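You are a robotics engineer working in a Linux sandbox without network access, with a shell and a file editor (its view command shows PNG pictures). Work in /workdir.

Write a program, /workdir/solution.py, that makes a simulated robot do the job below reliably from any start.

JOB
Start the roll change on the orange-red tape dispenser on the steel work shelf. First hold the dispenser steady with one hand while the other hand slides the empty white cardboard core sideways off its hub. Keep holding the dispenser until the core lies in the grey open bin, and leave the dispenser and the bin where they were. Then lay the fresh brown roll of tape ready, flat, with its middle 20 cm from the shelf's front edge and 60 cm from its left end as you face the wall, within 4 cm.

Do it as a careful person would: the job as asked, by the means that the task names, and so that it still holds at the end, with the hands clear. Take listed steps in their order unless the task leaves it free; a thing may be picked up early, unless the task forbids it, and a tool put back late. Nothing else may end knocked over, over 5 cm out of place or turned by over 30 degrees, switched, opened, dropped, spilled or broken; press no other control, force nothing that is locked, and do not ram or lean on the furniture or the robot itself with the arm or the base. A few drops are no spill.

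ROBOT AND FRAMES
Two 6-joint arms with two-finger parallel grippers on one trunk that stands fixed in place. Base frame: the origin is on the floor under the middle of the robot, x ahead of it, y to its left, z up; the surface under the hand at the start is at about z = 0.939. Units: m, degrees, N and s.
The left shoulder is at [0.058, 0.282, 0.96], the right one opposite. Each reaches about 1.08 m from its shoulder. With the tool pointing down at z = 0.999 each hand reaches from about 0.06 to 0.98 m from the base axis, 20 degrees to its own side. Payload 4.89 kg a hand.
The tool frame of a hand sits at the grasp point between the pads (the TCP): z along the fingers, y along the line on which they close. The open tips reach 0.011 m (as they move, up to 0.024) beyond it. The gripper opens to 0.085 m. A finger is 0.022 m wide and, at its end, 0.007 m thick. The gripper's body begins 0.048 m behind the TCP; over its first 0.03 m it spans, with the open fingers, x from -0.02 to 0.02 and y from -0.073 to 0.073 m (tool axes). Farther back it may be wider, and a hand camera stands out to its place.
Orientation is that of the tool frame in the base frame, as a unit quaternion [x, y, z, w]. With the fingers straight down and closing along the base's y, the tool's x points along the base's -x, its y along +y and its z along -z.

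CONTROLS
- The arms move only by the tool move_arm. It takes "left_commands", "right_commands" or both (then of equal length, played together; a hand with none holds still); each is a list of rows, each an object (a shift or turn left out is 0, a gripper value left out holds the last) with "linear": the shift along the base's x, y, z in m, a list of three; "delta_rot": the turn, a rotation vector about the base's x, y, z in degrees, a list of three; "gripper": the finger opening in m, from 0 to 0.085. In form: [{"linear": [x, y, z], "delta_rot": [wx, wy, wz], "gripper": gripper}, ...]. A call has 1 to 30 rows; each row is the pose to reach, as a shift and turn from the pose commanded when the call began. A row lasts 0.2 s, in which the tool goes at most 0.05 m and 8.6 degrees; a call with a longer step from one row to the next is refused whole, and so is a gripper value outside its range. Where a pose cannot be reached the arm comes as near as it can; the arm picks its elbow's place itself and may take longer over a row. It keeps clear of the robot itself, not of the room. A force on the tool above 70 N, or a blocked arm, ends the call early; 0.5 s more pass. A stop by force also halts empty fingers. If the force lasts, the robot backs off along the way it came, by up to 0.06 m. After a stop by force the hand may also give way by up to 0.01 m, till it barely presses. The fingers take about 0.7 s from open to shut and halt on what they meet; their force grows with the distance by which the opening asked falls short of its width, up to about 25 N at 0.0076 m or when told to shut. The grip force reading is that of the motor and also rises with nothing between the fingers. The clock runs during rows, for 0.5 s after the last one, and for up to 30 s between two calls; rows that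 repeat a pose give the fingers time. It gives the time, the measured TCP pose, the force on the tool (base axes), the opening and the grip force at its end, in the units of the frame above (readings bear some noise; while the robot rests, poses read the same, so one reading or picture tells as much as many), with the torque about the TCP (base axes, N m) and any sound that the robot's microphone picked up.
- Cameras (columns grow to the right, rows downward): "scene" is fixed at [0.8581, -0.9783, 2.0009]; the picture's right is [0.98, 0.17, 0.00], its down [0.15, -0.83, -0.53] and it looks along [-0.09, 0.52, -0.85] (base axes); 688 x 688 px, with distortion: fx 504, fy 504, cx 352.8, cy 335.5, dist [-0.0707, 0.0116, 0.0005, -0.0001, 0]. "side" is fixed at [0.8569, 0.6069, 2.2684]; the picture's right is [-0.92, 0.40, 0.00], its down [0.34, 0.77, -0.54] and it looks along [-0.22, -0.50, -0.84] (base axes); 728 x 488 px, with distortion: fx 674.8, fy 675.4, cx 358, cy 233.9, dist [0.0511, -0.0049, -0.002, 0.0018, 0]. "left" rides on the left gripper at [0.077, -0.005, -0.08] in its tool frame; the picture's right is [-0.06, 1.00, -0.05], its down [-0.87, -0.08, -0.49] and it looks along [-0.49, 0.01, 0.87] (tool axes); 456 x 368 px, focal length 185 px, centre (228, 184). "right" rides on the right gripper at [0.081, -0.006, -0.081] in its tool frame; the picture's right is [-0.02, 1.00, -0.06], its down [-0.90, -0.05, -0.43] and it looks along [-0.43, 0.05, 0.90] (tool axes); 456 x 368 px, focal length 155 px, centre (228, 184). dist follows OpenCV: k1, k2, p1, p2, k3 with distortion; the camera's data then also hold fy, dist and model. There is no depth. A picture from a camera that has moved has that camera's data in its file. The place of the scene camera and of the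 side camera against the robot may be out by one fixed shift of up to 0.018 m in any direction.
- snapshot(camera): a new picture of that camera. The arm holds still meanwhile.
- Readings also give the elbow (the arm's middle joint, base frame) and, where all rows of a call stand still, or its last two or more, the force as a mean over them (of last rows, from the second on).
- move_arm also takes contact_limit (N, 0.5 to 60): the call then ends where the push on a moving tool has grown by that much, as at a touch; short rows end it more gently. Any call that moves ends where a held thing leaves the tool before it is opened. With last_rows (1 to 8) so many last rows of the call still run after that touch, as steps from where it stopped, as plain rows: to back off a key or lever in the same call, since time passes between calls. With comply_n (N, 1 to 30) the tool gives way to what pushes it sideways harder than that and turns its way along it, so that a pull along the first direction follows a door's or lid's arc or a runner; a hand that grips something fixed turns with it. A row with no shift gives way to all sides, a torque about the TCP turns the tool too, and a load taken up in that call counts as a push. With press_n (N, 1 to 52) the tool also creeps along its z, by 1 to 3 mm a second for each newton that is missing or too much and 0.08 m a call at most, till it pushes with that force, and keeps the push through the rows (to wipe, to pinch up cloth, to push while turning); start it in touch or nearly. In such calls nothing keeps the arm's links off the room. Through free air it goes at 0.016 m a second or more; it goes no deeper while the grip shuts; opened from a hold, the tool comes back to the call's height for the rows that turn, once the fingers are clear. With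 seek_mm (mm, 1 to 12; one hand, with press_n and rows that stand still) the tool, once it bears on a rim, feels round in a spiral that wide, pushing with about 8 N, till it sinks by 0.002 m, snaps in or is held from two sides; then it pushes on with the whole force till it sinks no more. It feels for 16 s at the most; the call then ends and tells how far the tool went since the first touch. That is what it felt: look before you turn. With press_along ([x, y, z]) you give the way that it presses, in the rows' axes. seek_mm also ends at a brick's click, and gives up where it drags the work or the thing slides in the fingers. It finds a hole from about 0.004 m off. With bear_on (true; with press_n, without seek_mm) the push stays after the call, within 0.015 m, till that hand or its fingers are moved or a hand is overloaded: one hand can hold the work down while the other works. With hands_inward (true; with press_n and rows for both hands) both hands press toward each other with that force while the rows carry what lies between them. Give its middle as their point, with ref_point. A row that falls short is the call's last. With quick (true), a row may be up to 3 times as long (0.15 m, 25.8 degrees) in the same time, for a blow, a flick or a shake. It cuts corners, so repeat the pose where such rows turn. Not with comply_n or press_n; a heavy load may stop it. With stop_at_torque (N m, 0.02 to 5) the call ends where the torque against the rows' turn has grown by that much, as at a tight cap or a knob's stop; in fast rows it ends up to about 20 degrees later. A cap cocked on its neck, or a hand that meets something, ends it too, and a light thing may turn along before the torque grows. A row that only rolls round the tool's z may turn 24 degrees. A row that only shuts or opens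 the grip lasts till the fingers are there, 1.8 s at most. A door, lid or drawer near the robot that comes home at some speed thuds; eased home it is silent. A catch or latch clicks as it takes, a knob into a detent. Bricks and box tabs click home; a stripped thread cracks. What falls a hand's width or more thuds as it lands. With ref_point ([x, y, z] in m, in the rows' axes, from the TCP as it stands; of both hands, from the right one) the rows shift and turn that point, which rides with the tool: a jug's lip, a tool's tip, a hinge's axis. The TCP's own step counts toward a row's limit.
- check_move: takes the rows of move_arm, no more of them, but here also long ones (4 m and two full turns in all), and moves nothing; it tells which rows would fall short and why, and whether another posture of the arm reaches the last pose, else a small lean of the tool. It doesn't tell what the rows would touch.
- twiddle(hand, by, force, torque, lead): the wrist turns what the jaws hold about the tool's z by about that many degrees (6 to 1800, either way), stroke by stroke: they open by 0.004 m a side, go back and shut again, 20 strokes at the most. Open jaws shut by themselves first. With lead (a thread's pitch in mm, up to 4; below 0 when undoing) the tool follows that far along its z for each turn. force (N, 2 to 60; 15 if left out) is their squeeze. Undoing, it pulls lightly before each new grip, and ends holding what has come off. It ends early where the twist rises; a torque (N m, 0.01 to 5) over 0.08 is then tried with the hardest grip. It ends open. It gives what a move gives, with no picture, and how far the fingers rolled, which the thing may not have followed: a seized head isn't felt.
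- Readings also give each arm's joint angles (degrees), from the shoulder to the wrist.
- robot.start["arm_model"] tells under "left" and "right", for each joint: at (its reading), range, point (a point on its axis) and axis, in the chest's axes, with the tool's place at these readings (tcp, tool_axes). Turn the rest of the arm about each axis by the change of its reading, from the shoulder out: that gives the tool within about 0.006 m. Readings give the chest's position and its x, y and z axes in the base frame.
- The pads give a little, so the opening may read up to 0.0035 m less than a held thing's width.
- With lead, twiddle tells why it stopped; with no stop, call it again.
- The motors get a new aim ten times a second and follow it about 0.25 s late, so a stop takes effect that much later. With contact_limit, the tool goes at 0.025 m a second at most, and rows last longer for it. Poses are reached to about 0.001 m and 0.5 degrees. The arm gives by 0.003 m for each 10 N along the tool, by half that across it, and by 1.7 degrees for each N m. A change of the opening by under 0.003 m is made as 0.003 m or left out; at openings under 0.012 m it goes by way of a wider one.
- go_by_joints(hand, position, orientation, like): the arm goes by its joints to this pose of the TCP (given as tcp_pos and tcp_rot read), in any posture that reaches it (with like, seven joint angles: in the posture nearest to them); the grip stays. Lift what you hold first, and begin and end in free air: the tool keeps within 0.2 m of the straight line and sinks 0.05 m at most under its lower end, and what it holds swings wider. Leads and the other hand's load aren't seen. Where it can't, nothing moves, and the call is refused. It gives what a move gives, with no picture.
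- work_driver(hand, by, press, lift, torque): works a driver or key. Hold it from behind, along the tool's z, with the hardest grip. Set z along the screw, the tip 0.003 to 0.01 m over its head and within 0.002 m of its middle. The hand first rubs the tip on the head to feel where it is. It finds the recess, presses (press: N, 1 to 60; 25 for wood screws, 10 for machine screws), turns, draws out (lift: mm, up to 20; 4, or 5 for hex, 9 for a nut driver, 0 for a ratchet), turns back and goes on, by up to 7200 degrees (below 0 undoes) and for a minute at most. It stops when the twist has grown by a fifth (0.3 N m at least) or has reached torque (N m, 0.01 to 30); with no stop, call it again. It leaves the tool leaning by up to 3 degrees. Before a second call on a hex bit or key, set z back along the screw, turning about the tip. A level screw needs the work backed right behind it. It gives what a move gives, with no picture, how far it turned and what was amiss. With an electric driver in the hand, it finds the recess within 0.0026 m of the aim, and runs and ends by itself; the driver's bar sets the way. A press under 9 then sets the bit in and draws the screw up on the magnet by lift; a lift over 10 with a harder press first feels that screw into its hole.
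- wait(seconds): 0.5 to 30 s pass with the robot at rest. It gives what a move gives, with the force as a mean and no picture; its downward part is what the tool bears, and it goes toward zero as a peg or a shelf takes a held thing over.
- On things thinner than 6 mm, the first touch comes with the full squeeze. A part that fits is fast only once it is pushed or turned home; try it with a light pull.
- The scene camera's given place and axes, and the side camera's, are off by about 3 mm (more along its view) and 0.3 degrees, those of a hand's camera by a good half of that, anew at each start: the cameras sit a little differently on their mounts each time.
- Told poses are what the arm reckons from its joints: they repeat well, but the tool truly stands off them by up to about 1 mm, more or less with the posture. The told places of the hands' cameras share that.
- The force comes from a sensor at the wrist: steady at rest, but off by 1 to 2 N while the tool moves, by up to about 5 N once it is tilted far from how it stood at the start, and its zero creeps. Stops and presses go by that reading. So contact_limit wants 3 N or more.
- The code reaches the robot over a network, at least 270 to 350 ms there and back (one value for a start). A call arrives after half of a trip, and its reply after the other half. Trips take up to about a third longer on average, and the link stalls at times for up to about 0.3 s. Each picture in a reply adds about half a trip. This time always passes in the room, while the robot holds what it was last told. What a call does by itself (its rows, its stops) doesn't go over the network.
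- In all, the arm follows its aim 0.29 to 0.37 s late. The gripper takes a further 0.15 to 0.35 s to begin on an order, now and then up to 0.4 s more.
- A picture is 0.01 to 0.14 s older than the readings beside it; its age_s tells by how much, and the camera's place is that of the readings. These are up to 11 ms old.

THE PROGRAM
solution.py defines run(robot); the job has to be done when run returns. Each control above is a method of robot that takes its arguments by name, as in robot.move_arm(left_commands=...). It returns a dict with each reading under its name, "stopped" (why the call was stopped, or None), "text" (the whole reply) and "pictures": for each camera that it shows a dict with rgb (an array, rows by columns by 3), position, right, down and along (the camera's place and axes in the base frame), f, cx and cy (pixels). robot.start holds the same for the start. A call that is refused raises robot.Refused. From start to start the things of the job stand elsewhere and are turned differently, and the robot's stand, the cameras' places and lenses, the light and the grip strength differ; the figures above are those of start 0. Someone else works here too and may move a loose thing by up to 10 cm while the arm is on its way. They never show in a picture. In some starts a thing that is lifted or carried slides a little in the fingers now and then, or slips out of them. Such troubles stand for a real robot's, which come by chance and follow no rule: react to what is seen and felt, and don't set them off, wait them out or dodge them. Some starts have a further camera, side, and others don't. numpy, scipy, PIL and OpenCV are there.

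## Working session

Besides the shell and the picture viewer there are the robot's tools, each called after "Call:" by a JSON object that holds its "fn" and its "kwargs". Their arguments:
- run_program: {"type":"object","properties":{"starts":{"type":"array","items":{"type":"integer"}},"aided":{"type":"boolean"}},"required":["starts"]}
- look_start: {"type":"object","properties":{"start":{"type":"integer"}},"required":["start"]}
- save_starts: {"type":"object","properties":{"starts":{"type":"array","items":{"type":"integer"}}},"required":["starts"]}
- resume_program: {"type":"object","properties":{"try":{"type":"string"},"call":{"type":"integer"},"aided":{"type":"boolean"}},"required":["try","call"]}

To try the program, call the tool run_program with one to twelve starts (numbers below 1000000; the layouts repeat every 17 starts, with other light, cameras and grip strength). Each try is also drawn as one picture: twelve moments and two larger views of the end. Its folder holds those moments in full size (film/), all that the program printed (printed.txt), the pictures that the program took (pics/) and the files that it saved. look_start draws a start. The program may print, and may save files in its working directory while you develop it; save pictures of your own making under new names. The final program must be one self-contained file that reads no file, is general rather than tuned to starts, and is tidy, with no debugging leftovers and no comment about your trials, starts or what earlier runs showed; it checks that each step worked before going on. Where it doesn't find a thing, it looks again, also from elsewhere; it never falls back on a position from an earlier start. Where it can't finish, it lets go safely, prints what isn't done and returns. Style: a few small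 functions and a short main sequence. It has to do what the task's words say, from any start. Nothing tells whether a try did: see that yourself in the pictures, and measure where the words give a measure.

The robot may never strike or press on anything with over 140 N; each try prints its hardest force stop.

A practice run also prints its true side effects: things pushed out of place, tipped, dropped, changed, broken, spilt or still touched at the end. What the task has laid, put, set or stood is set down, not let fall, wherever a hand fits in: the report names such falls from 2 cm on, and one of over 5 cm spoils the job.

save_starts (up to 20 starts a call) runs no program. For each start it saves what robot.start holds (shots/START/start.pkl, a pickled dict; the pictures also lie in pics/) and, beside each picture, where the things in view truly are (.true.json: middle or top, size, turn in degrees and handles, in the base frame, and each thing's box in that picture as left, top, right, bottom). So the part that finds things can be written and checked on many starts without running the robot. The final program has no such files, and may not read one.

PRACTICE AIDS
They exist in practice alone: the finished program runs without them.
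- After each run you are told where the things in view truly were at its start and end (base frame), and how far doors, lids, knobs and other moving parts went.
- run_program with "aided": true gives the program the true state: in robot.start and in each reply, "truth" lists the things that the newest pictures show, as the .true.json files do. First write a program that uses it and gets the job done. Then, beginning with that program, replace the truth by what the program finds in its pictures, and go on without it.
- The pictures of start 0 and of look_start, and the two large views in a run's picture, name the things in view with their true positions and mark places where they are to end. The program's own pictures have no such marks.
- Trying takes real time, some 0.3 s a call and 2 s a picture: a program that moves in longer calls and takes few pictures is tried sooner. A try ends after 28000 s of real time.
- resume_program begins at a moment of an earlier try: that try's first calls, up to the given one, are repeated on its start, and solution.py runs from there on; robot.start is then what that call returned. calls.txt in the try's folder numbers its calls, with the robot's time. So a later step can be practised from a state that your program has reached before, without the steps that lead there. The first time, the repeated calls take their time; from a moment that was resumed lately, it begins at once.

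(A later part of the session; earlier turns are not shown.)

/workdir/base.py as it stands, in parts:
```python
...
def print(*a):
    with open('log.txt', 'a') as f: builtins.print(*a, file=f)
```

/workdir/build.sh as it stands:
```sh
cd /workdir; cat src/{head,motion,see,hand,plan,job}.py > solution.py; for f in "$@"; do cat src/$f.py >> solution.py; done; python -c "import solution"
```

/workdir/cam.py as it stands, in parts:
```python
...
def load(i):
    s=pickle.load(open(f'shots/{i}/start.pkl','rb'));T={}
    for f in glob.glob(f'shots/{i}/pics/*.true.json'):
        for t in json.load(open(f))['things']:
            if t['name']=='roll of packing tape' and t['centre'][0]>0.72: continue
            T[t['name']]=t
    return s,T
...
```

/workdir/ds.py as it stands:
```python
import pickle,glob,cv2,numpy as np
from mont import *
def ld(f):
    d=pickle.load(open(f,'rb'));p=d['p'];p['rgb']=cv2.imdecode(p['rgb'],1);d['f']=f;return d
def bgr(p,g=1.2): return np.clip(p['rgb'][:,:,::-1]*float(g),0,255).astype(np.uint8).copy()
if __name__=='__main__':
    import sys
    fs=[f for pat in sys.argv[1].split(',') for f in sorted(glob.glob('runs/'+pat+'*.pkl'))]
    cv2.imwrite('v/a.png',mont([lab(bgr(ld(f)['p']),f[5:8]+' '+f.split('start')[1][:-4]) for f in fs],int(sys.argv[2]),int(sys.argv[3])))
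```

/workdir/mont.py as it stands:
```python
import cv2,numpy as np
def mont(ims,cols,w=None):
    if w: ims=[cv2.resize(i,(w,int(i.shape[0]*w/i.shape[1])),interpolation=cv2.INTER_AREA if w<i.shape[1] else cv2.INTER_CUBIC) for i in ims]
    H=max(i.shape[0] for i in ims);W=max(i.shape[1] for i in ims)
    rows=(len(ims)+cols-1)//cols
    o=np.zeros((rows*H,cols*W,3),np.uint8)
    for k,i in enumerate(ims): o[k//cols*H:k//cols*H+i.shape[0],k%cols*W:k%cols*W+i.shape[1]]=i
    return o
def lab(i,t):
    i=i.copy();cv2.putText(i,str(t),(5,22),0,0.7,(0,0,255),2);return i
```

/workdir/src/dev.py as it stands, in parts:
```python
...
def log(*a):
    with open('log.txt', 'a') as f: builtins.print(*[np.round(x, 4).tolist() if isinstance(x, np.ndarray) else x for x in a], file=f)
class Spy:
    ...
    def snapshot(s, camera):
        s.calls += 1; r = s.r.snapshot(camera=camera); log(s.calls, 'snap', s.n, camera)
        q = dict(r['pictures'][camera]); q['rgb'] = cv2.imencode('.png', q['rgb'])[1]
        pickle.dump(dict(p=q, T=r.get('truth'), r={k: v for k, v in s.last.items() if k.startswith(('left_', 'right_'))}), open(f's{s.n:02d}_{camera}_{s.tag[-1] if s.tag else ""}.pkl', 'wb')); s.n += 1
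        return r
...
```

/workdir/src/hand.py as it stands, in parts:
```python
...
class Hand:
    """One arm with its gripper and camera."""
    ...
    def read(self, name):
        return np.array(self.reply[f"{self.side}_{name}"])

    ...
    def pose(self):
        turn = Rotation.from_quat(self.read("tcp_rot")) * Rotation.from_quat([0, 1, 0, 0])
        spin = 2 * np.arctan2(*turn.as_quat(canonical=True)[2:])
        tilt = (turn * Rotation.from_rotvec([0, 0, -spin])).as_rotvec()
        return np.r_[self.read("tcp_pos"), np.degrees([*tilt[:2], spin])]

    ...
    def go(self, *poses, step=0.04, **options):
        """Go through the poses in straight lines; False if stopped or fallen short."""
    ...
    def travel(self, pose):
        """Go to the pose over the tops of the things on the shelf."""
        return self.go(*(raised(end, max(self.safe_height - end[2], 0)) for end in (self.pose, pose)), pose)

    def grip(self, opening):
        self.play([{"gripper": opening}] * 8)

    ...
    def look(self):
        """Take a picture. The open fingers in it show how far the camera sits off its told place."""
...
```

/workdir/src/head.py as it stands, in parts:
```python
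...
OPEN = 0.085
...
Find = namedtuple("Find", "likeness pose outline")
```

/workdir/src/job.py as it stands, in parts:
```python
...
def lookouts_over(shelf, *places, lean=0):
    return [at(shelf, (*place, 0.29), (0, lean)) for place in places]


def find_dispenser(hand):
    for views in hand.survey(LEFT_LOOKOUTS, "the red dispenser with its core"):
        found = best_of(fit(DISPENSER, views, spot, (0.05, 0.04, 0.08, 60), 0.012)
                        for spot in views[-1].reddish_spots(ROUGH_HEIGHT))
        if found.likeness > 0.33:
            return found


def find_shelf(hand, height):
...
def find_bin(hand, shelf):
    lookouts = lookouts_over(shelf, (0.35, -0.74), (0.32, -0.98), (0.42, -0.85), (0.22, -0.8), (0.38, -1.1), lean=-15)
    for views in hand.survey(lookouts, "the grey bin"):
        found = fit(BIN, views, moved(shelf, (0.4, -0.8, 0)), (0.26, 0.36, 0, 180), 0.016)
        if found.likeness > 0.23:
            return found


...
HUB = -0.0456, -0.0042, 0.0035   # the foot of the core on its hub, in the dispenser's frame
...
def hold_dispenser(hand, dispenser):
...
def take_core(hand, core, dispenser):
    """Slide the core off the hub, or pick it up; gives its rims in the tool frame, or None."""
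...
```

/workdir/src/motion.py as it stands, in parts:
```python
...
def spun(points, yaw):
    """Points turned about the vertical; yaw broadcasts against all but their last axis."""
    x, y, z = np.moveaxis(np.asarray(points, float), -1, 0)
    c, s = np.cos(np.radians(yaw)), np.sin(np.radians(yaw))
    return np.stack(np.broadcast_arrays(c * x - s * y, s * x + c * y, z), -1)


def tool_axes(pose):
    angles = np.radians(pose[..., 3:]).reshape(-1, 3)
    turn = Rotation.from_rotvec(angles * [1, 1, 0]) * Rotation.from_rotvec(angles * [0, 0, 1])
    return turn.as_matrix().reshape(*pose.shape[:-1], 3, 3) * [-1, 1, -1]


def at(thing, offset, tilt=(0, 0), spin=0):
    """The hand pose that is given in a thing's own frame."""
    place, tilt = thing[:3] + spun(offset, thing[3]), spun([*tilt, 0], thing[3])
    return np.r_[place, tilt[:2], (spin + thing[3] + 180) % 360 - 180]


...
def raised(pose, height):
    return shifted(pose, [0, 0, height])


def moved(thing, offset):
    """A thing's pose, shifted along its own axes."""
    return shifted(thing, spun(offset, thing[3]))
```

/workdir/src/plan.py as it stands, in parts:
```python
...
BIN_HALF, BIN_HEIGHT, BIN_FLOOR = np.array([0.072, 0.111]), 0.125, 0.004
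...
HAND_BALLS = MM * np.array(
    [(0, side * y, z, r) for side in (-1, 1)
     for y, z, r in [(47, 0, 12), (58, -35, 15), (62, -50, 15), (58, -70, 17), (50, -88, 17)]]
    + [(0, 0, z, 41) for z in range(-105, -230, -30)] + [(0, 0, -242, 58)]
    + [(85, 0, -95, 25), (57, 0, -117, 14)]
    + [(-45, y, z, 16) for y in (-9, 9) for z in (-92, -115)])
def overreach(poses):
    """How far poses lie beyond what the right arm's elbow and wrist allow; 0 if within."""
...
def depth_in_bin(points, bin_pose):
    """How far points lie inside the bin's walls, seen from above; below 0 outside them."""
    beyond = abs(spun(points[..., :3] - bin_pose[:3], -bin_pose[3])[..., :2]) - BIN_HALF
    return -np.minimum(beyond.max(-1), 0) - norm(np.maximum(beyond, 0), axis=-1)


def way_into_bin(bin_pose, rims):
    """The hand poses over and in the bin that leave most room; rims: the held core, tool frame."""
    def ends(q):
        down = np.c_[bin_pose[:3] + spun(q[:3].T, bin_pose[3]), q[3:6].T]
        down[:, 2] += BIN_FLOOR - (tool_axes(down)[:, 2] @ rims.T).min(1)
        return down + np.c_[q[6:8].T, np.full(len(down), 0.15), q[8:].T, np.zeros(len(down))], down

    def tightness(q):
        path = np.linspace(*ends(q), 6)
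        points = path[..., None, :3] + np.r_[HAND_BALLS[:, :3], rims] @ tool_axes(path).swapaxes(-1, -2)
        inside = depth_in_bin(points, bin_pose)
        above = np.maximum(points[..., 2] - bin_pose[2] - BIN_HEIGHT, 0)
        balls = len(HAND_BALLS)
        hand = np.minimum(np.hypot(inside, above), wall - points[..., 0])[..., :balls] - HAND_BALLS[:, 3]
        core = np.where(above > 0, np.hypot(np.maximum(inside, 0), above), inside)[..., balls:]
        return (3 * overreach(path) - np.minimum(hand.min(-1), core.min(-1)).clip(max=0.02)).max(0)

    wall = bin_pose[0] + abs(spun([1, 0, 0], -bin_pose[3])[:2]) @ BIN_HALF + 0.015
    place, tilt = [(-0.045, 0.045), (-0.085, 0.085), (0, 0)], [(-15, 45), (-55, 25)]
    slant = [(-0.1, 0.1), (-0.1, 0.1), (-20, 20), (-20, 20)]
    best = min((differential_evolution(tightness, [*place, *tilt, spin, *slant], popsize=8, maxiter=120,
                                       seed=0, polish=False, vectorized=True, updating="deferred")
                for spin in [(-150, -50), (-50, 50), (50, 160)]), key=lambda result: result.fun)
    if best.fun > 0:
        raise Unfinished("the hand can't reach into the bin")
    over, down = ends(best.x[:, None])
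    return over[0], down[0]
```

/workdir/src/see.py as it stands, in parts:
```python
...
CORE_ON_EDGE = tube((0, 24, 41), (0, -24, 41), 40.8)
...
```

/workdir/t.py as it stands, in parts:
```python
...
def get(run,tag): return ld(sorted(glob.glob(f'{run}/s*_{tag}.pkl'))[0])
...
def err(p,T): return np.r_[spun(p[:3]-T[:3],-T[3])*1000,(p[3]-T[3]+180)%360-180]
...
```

View /workdir/runs/013_start102/film.png

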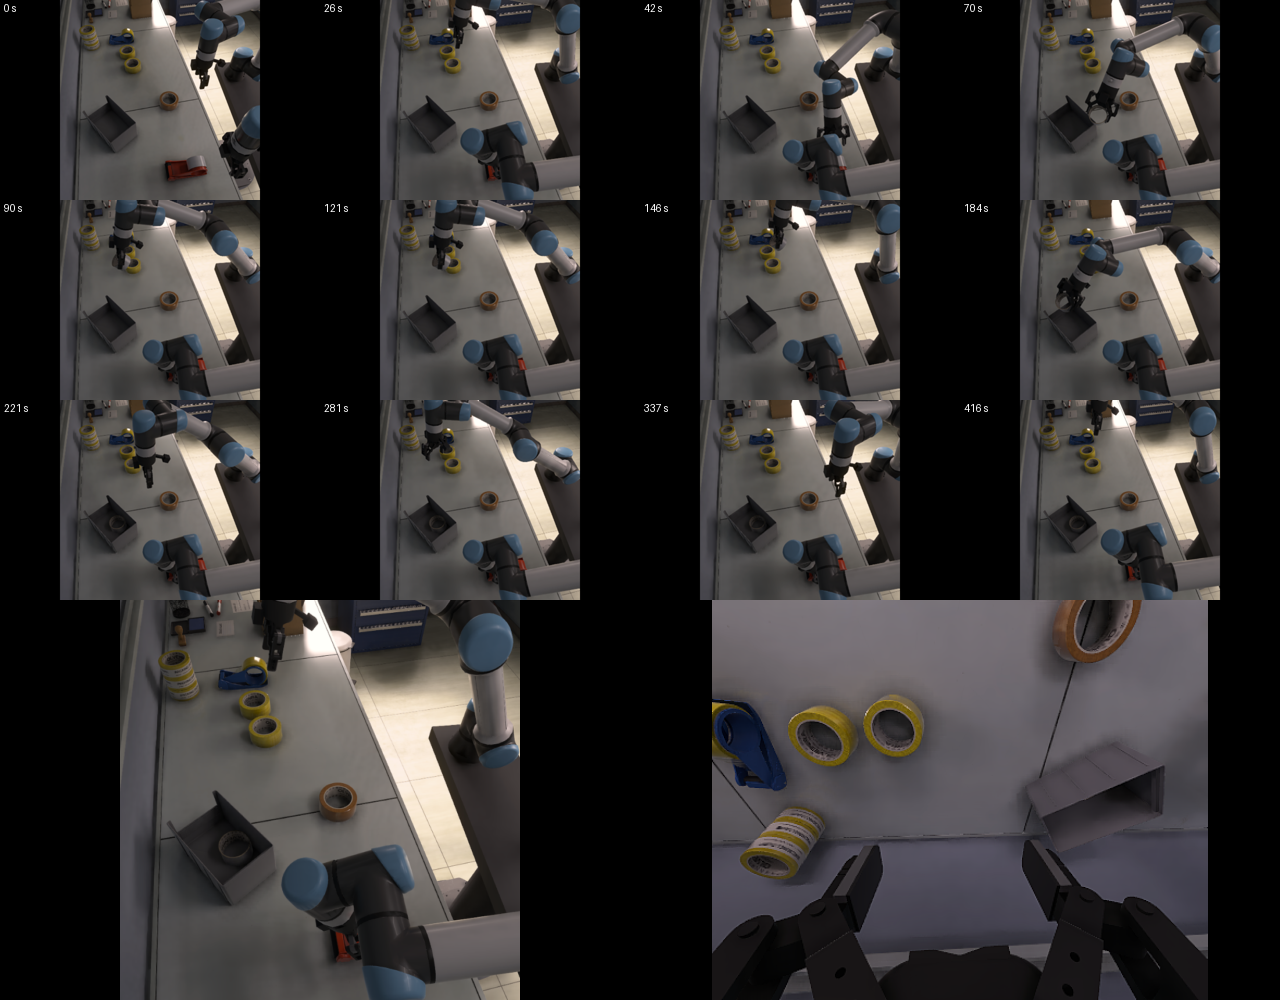

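```bash
cd /workdir; cat > t6.py <<'E'
exec(open('t.py').read())
core=np.array([0.5329, 0.2703, 0.9407, 2.4873])
grasp=at(core,(0,-0.011,0.04),(35,0),-90)
rims=(core[:3] + spun(CORE_ON_EDGE[:72, :3], core[3]) - grasp[:3]) @ tool_axes(grasp)
B=np.array([0.917,0.027,0.939,38.3])
for over,down in np.array([[[0.8799, 0.0355, 1.1417, 26.0436, -40.715, 135.219], [0.9262, -0.0247, 0.9917, 42.6424, -37.5766, 135.219]],
 [[0.9252, -0.0197, 1.1413, 45.7327, -31.9118, -57.0653], [0.8619, 0.0531, 0.9913, 26.1414, -49.9997, -57.0653]],
 [[0.9339, -0.0285, 1.1418, 25.4586, -35.602, 134.616], [0.9158, -0.0135, 0.9918, 42.641, -37.7482, 134.616]],
 [[0.9192, -0.0052, 1.1435, 16.4235, -38.0915, 41.8789], [0.9127, 0.0426, 0.9935, 1.6298, -23.2637, 41.8789]]]):
    path=np.linspace(over,down,16)
    points = path[..., None, :3] + np.r_[HAND_BALLS[:, :3], rims] @ tool_axes(path).swapaxes(-1, -2)
    inside = depth_in_bin(points, B); above = np.maximum(points[..., 2] - B[2] - BIN_HEIGHT, 0);n=len(HAND_BALLS)
    hand=np.hypot(inside, above)[:,:n]-HAND_BALLS[:,3]
    c=np.where(above > 0, np.hypot(np.maximum(inside, 0), above), inside)[:, n:]
    print('z   ',(path[:,2]*1000).astype(int)); print('hand',(hand.min(1)*1000).astype(int),hand.argmin(1)); print('core',(c.min(1)*1000).astype(int)); print(overreach(path).max())
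E
python t6.py; python ds.py '013_start102/*lay_in_bin,013_start108/*lay_in_bin,013_start110/*lay_in_bin,013_start10[456]/s11*lay_in_bin' 4 420
```

```text
z    [1141 1131 1121 1111 1101 1091 1081 1071 1061 1051 1041 1031 1021 1011 1001  991]
hand [34 25 16  9  6  1  0  0  0  0  0  0  0 -2 -2 -1] [ 5  5  5  5  5  6  6  6  6  6  6  6  6 10 10 10]
core [50 42 33 25 18 12  8  5  5  5  5  5  5  5  5  6]
0.0
z    [1141 1131 1121 1111 1101 1091 1081 1071 1061 1051 1041 1031 1021 1011 1001  991]
hand [34 25 17 11  3  0  0  0  0  0  0  0  0  0  0  0] [ 0  0  0  0  1  1  1  1  1  1  1  1  1 10 10 10]
core [49 41 33 25 18 12  7  5  4  4  4  4  3  3  3  2]
0.0
z    [1141 1131 1121 1111 1101 1091 1081 1071 1061 1051 1041 1031 1021 1011 1001  991]
hand [36 27 18 10  6  2  0  0  0  0  0  0  0 -1 -1  0] [ 5  5  5  5  5  6  6  6  6  6  6  6  6 10 10 10]
core [43 37 31 26 19 13  9  7  6  5  5  5  5  5  4  4]
0.0
z    [1143 1133 1123 1113 1103 1093 1083 1073 1063 1053 1043 1033 1023 1013 1003  993]
hand [76 69 63 58 53 47 42 39 35 31 25 21 17 13 10  7] [5 5 5 5 6 6 6 6 7 7 7 7 8 8 8 8]
core [50 42 34 27 20 15 12 12 13 15 16 17 19 20 22 23]
0.0
```

View /workdir/v/a.png

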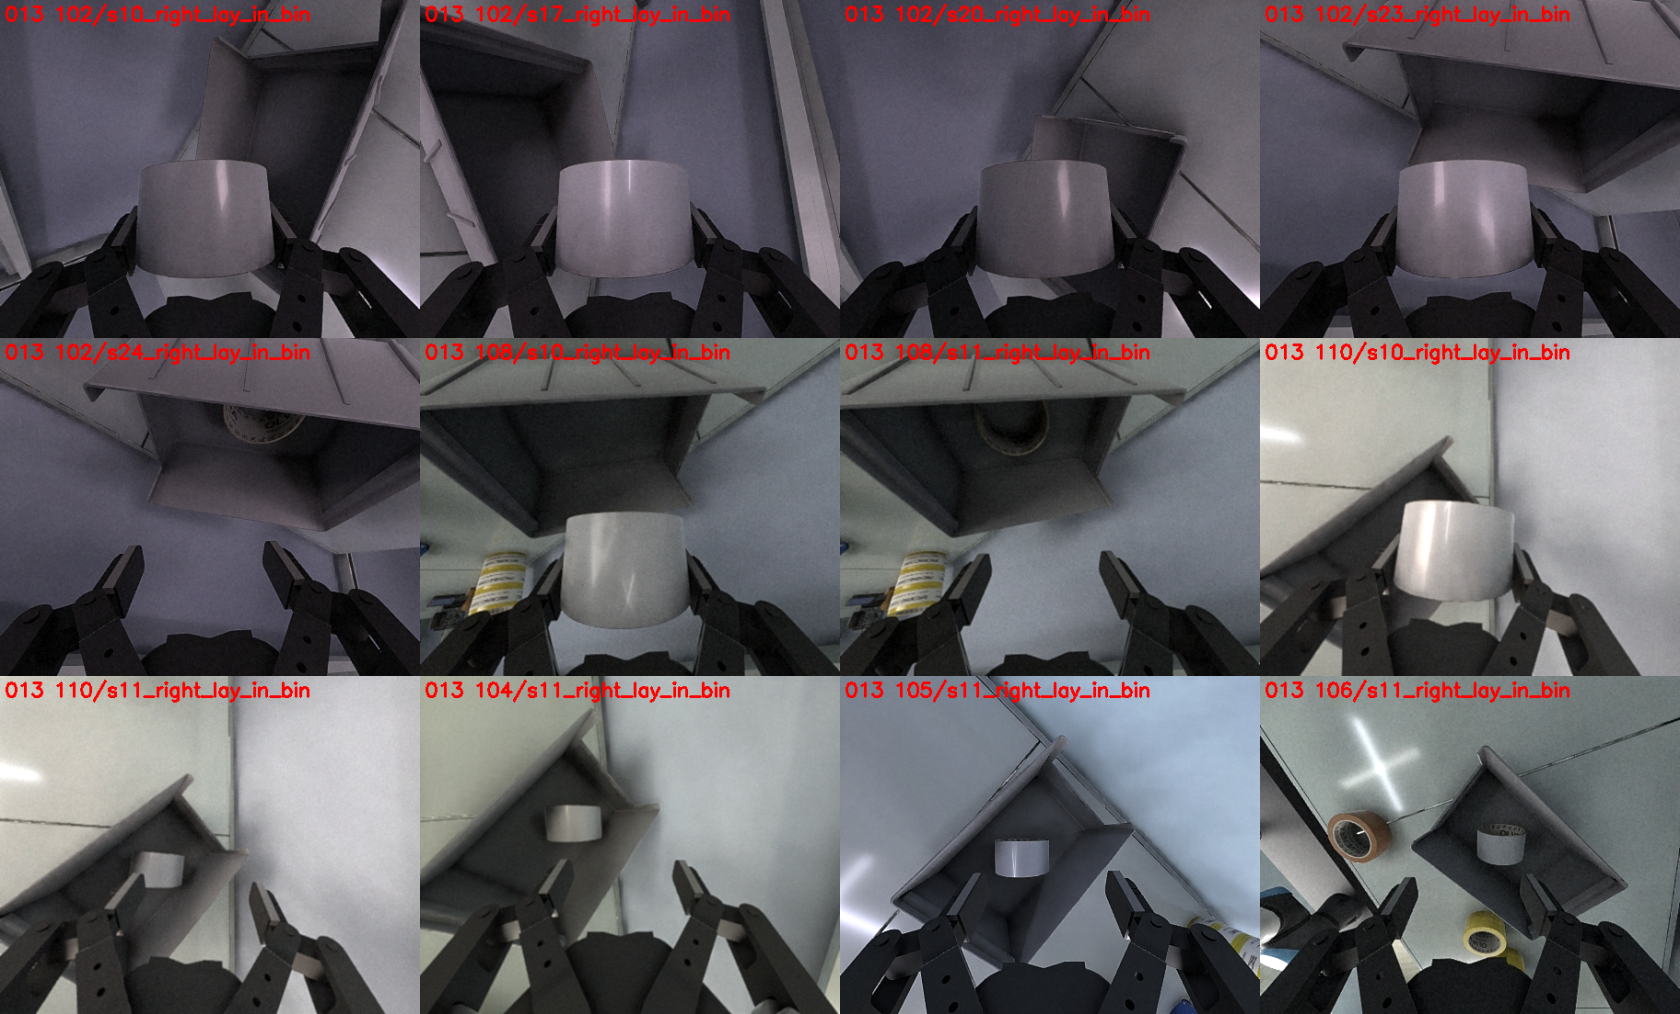

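```bash
cd /workdir; cat > t7.py <<'E'
exec(open('t.py').read())
import json
def layouts():
    out={}
    for s in range(17):
        D={}
        for f in glob.glob(f'shots/{s}/pics/*.true.json')+glob.glob(f'shots/{s+17}/pics/*.true.json'):
            T=json.load(open(f)); T=T if isinstance(T,list) else T.get('things',T)
            for t in T:
                if t['name']=='core bin' and 'top' in t: D['bin']=np.r_[t['top'][:2],t['top'][2]-0.004,t['turn']] if 'turn' in t else print(t)
                if t['name']=='tape dispenser': D['disp']=np.r_[t['middle'][:2],t['middle'][2]-0.024,t.get('turn',0)+90]
                if t['name']=='front work shelf': D['shelf']=moved(np.r_[t['top'],t.get('turn',0)+90],(-0.125,1.03,0))
                if t['name']=='roll of packing tape' and t['middle'][1]>-0.39 and t['middle'][0]<0.7: D['roll']=np.r_[t['middle'],0]
        out[s]=D
    return out
L=layouts()
if __name__=='__main__':
    for s,D in L.items(): print(s,*[f"{k} {err(D[k],D['shelf'])[[0,1,3]].round()}" for k in ('disp','bin','roll') if k in D],D['shelf'])
E
python t7.py
```

```text
Traceback (most recent call last):
  File "/workdir/t7.py", line 16, in <module>
    L=layouts()
  File "/workdir/t7.py", line 11, in layouts
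    if t['name']=='tape dispenser': D['disp']=np.r_[t['middle'][:2],t['middle'][2]-0.024,t.get('turn',0)+90]
                                                    ~^^^^^^^^^^
KeyError: 'middle'
```

```bash
cd /workdir; python - <<'E'
import json
T=json.load(open('shots/0/pics/000_scene.true.json'))
T=T if isinstance(T,list) else T.get('things',T)
for t in T[:4]: print(t)
E
```

```text
{'name': 'tape dispenser', 'centre': [0.577, 0.274, 0.963], 'size': [0.086, 0.181, 0.048], 'yaw': -88.0, 'tilt': 0, 'foot_top_z': [0.939, 0.987], 'box': [305, 145, 366, 174]}
{'name': 'empty tape core', 'centre': [0.532, 0.268, 0.983], 'size': [0.082, 0.082, 0.048], 'yaw': 2.0, 'tilt': 90, 'foot_top_z': [0.931, 1.036], 'box': [306, 136, 335, 168]}
{'name': 'core bin', 'top': [0.917, 0.027, 0.943], 'size': [0.136, 0.221], 'yaw': 38.0}
{'name': 'roll of packing tape', 'centre': [0.604, -0.109, 0.963], 'size': [0.106, 0.106, 0.048], 'yaw': -69.0, 'tilt': 0, 'foot_top_z': [0.939, 0.987], 'box': [297, 231, 337, 272]}
```

```bash
cd /workdir; cat > t7.py <<'E'
exec(open('t.py').read())
import json
def layouts():
    out={}
    for s in range(17):
        D={}
        for f in glob.glob(f'shots/{s}/pics/*.true.json')+glob.glob(f'shots/{s+17}/pics/*.true.json'):
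            T=json.load(open(f)); T=T if isinstance(T,list) else T.get('things',T)
            for t in T:
                if t['name']=='core bin' and 'top' in t: D['bin']=np.r_[t['top'][:2],t['top'][2]-0.004,t['yaw']]
                if t['name']=='tape dispenser': D['disp']=np.r_[t['centre'][:2],t['centre'][2]-0.024,t['yaw']+90]
                if t['name']=='front work shelf': D['shelf']=moved(np.r_[t['top'],t['yaw']+90],(-0.125,1.03,0))
                if t['name']=='roll of packing tape' and t['centre'][1]>-0.39 and t['centre'][0]<0.68: D['roll']=np.r_[t['centre'],0]
        out[s]=D
    return out
L=layouts()
if 't7' in sys.argv[0]:
    for s,D in L.items(): print(s,*[f"{k} {err(D[k],D['shelf'])[[0,1,3]].round()}" for k in ('disp','bin','roll') if k in D],D['shelf'],D['bin'])
E
python t7.py
```

```text
0 disp [ 202. -370.   -4.] bin [ 515. -652.   32.] roll [ 189. -754.   -6.] [0.34 0.62 0.94 6.  ] [ 0.92  0.03  0.94 38.  ]
1 disp [ 198. -385.   18.] bin [ 525. -751. -110.] roll [ 104. -755.   -7.] [0.34 0.65 0.94 7.  ] [   0.95   -0.03    0.94 -103.  ]
2 disp [ 191. -362.    7.] bin [ 586. -781.  134.] roll [ 263. -700.    1.] [ 0.41  0.62  0.95 -1.  ] [  0.98  -0.17   0.95 133.  ]
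3 disp [ 190. -377.    7.] bin [ 521. -843.   84.] roll [ 119. -954.    1.] [ 0.42  0.72  0.93 -1.  ] [ 0.93 -0.13  0.93 83.  ]
4 disp [ 200. -361.   15.] bin [ 394. -851. -148.] roll [ 106. -760.    2.] [ 0.43  0.59  0.93 -2.  ] [   0.8    -0.27    0.93 -150.  ]
5 disp [ 193. -358.    7.] bin [ 564. -912.  -43.] roll [ 171. -996.    1.] [ 0.41  0.63  0.94 -1.  ] [  0.96  -0.29   0.93 -44.  ]
6 disp [ 179. -360.   -6.] bin [ 540. -869.  142.] roll [ 194. -811.   -6.] [0.36 0.58 0.95 6.  ] [  0.99  -0.23   0.95 148.  ]
7 disp [ 193. -359.   17.] bin [ 522. -773.  -65.] roll [  51. -747.   -1.] [0.4  0.61 0.94 1.  ] [  0.93  -0.15   0.94 -64.  ]Traceback (most recent call last):
  File "/workdir/t7.py", line 18, in <module>
    for s,D in L.items(): print(s,*[f"{k} {err(D[k],D['shelf'])[[0,1,3]].round()}" for k in ('disp','bin','roll') if k in D],D['shelf'],D['bin'])
                                                                                                                                        ~^^^^^^^
KeyError: 'bin'
```

```bash
cd /workdir; python - <<'E'
s=open('t7.py').read()
s=s.replace("L=layouts()","""L=layouts()
for r in RUNS:
    k=int(r.split('start')[1])%17
    if 'bin' not in L[k]: L[k]['bin']=np.array(get(r,'right_overbin')['T']['bin'])""")
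s=s.replace("for s,D in L.items(): print","for s,D in list(L.items())[8:]: print")
open('t7.py','w').write(s)
E
python t7.py
cat > t8.py <<'E'
exec(open('t7.py').read())
from multiprocessing import Pool
core=np.zeros(4); grasp=at(core,(0,-0.011,0.04),(35,0),-90)
rims=(CORE_ON_EDGE[:72:3, :3] - grasp[:3]) @ tool_axes(grasp)
def plan(bin_pose,variant):
    def ends(q):
        down = np.c_[bin_pose[:3] + spun(q[:3].T, bin_pose[3]), q[3:6].T]
        down[:, 2] += BIN_FLOOR - (tool_axes(down)[:, 2] @ rims.T).min(1)
        return down + np.c_[q[6:8].T, np.full(len(down), 0.15), q[8:].T, np.zeros(len(down))], down
    def tightness(q,n=6):
        path = np.linspace(*ends(q), n)
        points = path[..., None, :3] + np.r_[HAND_BALLS[:, :3], rims] @ tool_axes(path).swapaxes(-1, -2)
        inside = depth_in_bin(points, bin_pose)
        above = np.maximum(points[..., 2] - bin_pose[2] - BIN_HEIGHT, 0)
        balls = len(HAND_BALLS)
        hand = np.minimum(np.hypot(inside, above), wall - points[..., 0])[..., :balls] - HAND_BALLS[:, 3]
        core = np.where(above > 0, np.hypot(np.maximum(inside, 0), above), inside)[..., balls:]
        return (3 * overreach(path) - np.minimum(hand.min(-1), core.min(-1)).clip(max=0.02)).max(0)
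    wall = bin_pose[0] + abs(spun([1, 0, 0], -bin_pose[3])[:2]) @ BIN_HALF + 0.015
    place, tilt = [(-0.045, 0.045), (-0.085, 0.085), (0, 0)], [(-15, 45), (-55, 25)]
    slant = [(-0.1, 0.1), (-0.1, 0.1), (-20, 20), (-20, 20)]
    sect=[(-150, -50), (-50, 50), (50, 160)];kw=dict(popsize=8,maxiter=120)
    if variant==1: sect=[(a,a+45) for a in range(-155,160,45)]
    if variant>=2:
        sect=[(a-25,a+25) for a in (bin_pose[3]+np.arange(0,360,90)+180)%360-180]
    if variant>=3:
        sect=[(a-30,a+30) for a in (bin_pose[3]+np.arange(0,360,180)+180)%360-180];kw=dict(popsize=12,maxiter=150)
    t=time.time()
    res=[differential_evolution(tightness, [*place, *tilt, spin, *slant],seed=0, polish=False, vectorized=True, updating="deferred",**kw) for spin in sect]
    b=min(res,key=lambda r:r.fun)
    return -1000*tightness(b.x[:,None],31)[0],time.time()-t,(b.x[5]-bin_pose[3]+90)%180-90
def job(a):
    s,i=a; rng=np.random.default_rng(i); B=L[s]['bin']+rng.normal(size=4)*[.003,.003,.001,.6]
    return [plan(B,v) for v in range(4)]
if __name__=='__main__':
    with Pool(2) as p: R=np.array(p.map(job,[(s,i) for s in range(17) for i in range(3)])).reshape(17,3,4,3)
    for s in range(17): print(s,*[R[s,:,v,0].round().astype(int) for v in range(4)],R[s,:,1,2].round())
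    print(R[...,1].mean((0,1)))
E
python t8.py
```

```text
8 disp [ 184. -361.  -15.] bin [ 510. -820.  135.] roll [ 117. -899.   -2.] [0.39 0.64 0.95 2.  ] [  0.93  -0.16   0.95 137.  ]
9 disp [ 202. -378.    9.] bin [ 590. -878.  -25.] roll [ 164. -748.   -2.] [0.37 0.6  0.94 2.  ] [  0.99  -0.26   0.94 -23.  ]
10 disp [ 182. -362.   15.] bin [ 346. -947.  -53.] roll [ 140. -850.    0.] [0.38 0.6  0.93 0.  ] [  0.72  -0.35   0.93 -53.  ]
11 disp [ 199. -374.    2.] bin [ 428. -805. -171.] roll [ 195. -801.    2.] [ 0.42  0.57  0.94 -2.  ] [   0.82   -0.25    0.94 -173.  ]
12 disp [ 204. -377.  -10.] bin [ 397. -660.   84.] roll [ 138. -716.    4.] [ 0.44  0.61  0.95 -4.  ] [ 0.79 -0.08  0.95 80.  ]
13 disp [ 190. -363.  -16.] bin [ 483. -802.  179.] roll [ 171. -791.   -4.] [0.35 0.62 0.94 4.  ] [   0.89   -0.15    0.93 -177.  ]
14 disp [ 188. -366.    4.] bin [ 433. -678. -179.] roll [ 204. -743.   -2.] [0.39 0.56 0.94 2.  ] [   0.84   -0.11    0.94 -177.  ]
15 disp [ 173. -372.    4.] bin [ 491. -828.  177.] roll [ 188. -803.   -3.] [0.37 0.6  0.94 3.  ] [  0.91  -0.2    0.94 180.  ]
16 disp [ 199. -376.  -16.] bin [ 529. -829. -138.] roll [ 180. -807.    6.] [ 0.46  0.51  0.94 -6.  ] [   0.9    -0.36    0.94 -144.  ]
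0 [10  9  9] [10  9  9] [9 9 9] [10  9  9] [6. 8. 4.]
1 [14 13 14] [14 14 14] [12 12 12] [12 12 12] [-42. -42. -42.]
2 [12 12 14] [15 15 15] [11 12 11] [12 12 12] [-42. -42. -42.]
3 [14 14 13] [14 14 14] [13 13 13] [13 13 13] [-42.  42. -42.]
4 [15 15 15] [15 15 14] [13 13 13] [13 13 13] [-42.  42.  42.]
5 [14 14 15] [14 14 15] [13 13 13] [13 13 13] [-42. -42. -42.]
6 [14 15 14] [15 15 14] [13 12 13] [13 13 13] [-42. -42. -42.]
7 [14 14 15] [14 14 15] [12 12 13] [13 13 13] [-42. -42.  42.]
8 [14 13 15] [15 14 15] [13 13 13] [13 13 13] [-42. -42. -42.]
9 [ 9 10  9] [12 13 12] [12 13 13] [13 13 13] [-45. -44. -44.]
10 [14 15 15] [14 14 14] [13 11 13] [13 13 13] [42. 42. 42.]
11 [14 15 15] [15 15 14] [13 13 13] [11 13 13] [ 42. -42. -42.]
12 [14 14 15] [14 15 14] [12 13 13] [13 13 13] [-42. -42. -42.]
13 [13 13 13] [15 14 15] [13 13 13] [13 13 13] [-42. -42. -42.]
14 [14 13 13] [15 15 15] [13  8 13] [13 13 13] [-42. -42. -42.]
15 [13 13 13] [14 15 15] [13 13 13] [13 13 13] [-42. -42. -42.]
16 [14 15 15] [14 15 14] [13 13 13] [13 13 13] [42. 42. 42.]
[1.08 2.66 1.59 1.15]
```

```bash
cd /workdir; python - <<'E'
p='src/plan.py'; s=open(p).read()
s=s.replace("for spin in [(-150, -50), (-50, 50), (50, 160)])","for spin in itertools.pairwise(range(-155, 161, 45)))")
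open(p,'w').write(s)
E
cat > src/dev2.py <<'E'

def _run(robot):
    left, right = Hand(robot, "left"), Hand(robot, "right")
    dispenser = find_dispenser(left)
    shelf = find_shelf(left, dispenser.pose[2])
    left.safe_height = right.safe_height = shelf[2] + 0.21
    bin_ = find_bin(right, shelf)
    dispenser = hold_dispenser(left, dispenser)
    rims = take_core(right, Find(1, moved(dispenser.pose, HUB), CORE_ON_EDGE), dispenser)
    B = np.array([[.917,.027],[.95,-.033],[.985,-.174],[.925,-.127],[.796,-.272],[.963,-.294],[.988,-.227],[.931,-.154]])
    k = int(norm(B - bin_.pose[:2], axis=1).argmin())
    if rims is not None:
        over, down = way_into_bin(bin_.pose, rims)
        top = raised(right.pose, right.safe_height - right.pose[2])
        f = [1.95, 0, 1.75, 0.5, 1.0, 1.25, 1.5, 1.4][k]
        if f <= 1: right.go(right.pose + f * (top - right.pose))
        else: right.go(top, top + (f - 1) * (over - top))
        right.grip(OPEN)
    log('dropped', k, right.pose)
    for p in lookouts_over(shelf, (0.12, -0.62), (0.25, -0.62), (0.2, -0.85)) + lookouts_over(shelf, (0.35, -0.62), (0.35, -0.8), (0.35, -1.0), lean=-20):
        right.travel(p); right.look()
    way = bin_.pose[:2] - [0.06, -0.42]
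    frame = np.r_[bin_.pose[:3], np.degrees(np.arctan2(way[1], way[0]))]
    for p in at(frame, (0, 0, 0.2), (0, -40), -150), at(frame, (0, 0, 0.2), (0, -35), -90):
        right.travel(p); right.look()
    pickle.dump(dict(shelf=shelf, bin=bin_.pose, disp=dispenser.pose), open('found.pk', 'wb'))
    robot.snapshot(camera='scene')
E
bash build.sh dev dev2
```

```text
(no output)
```

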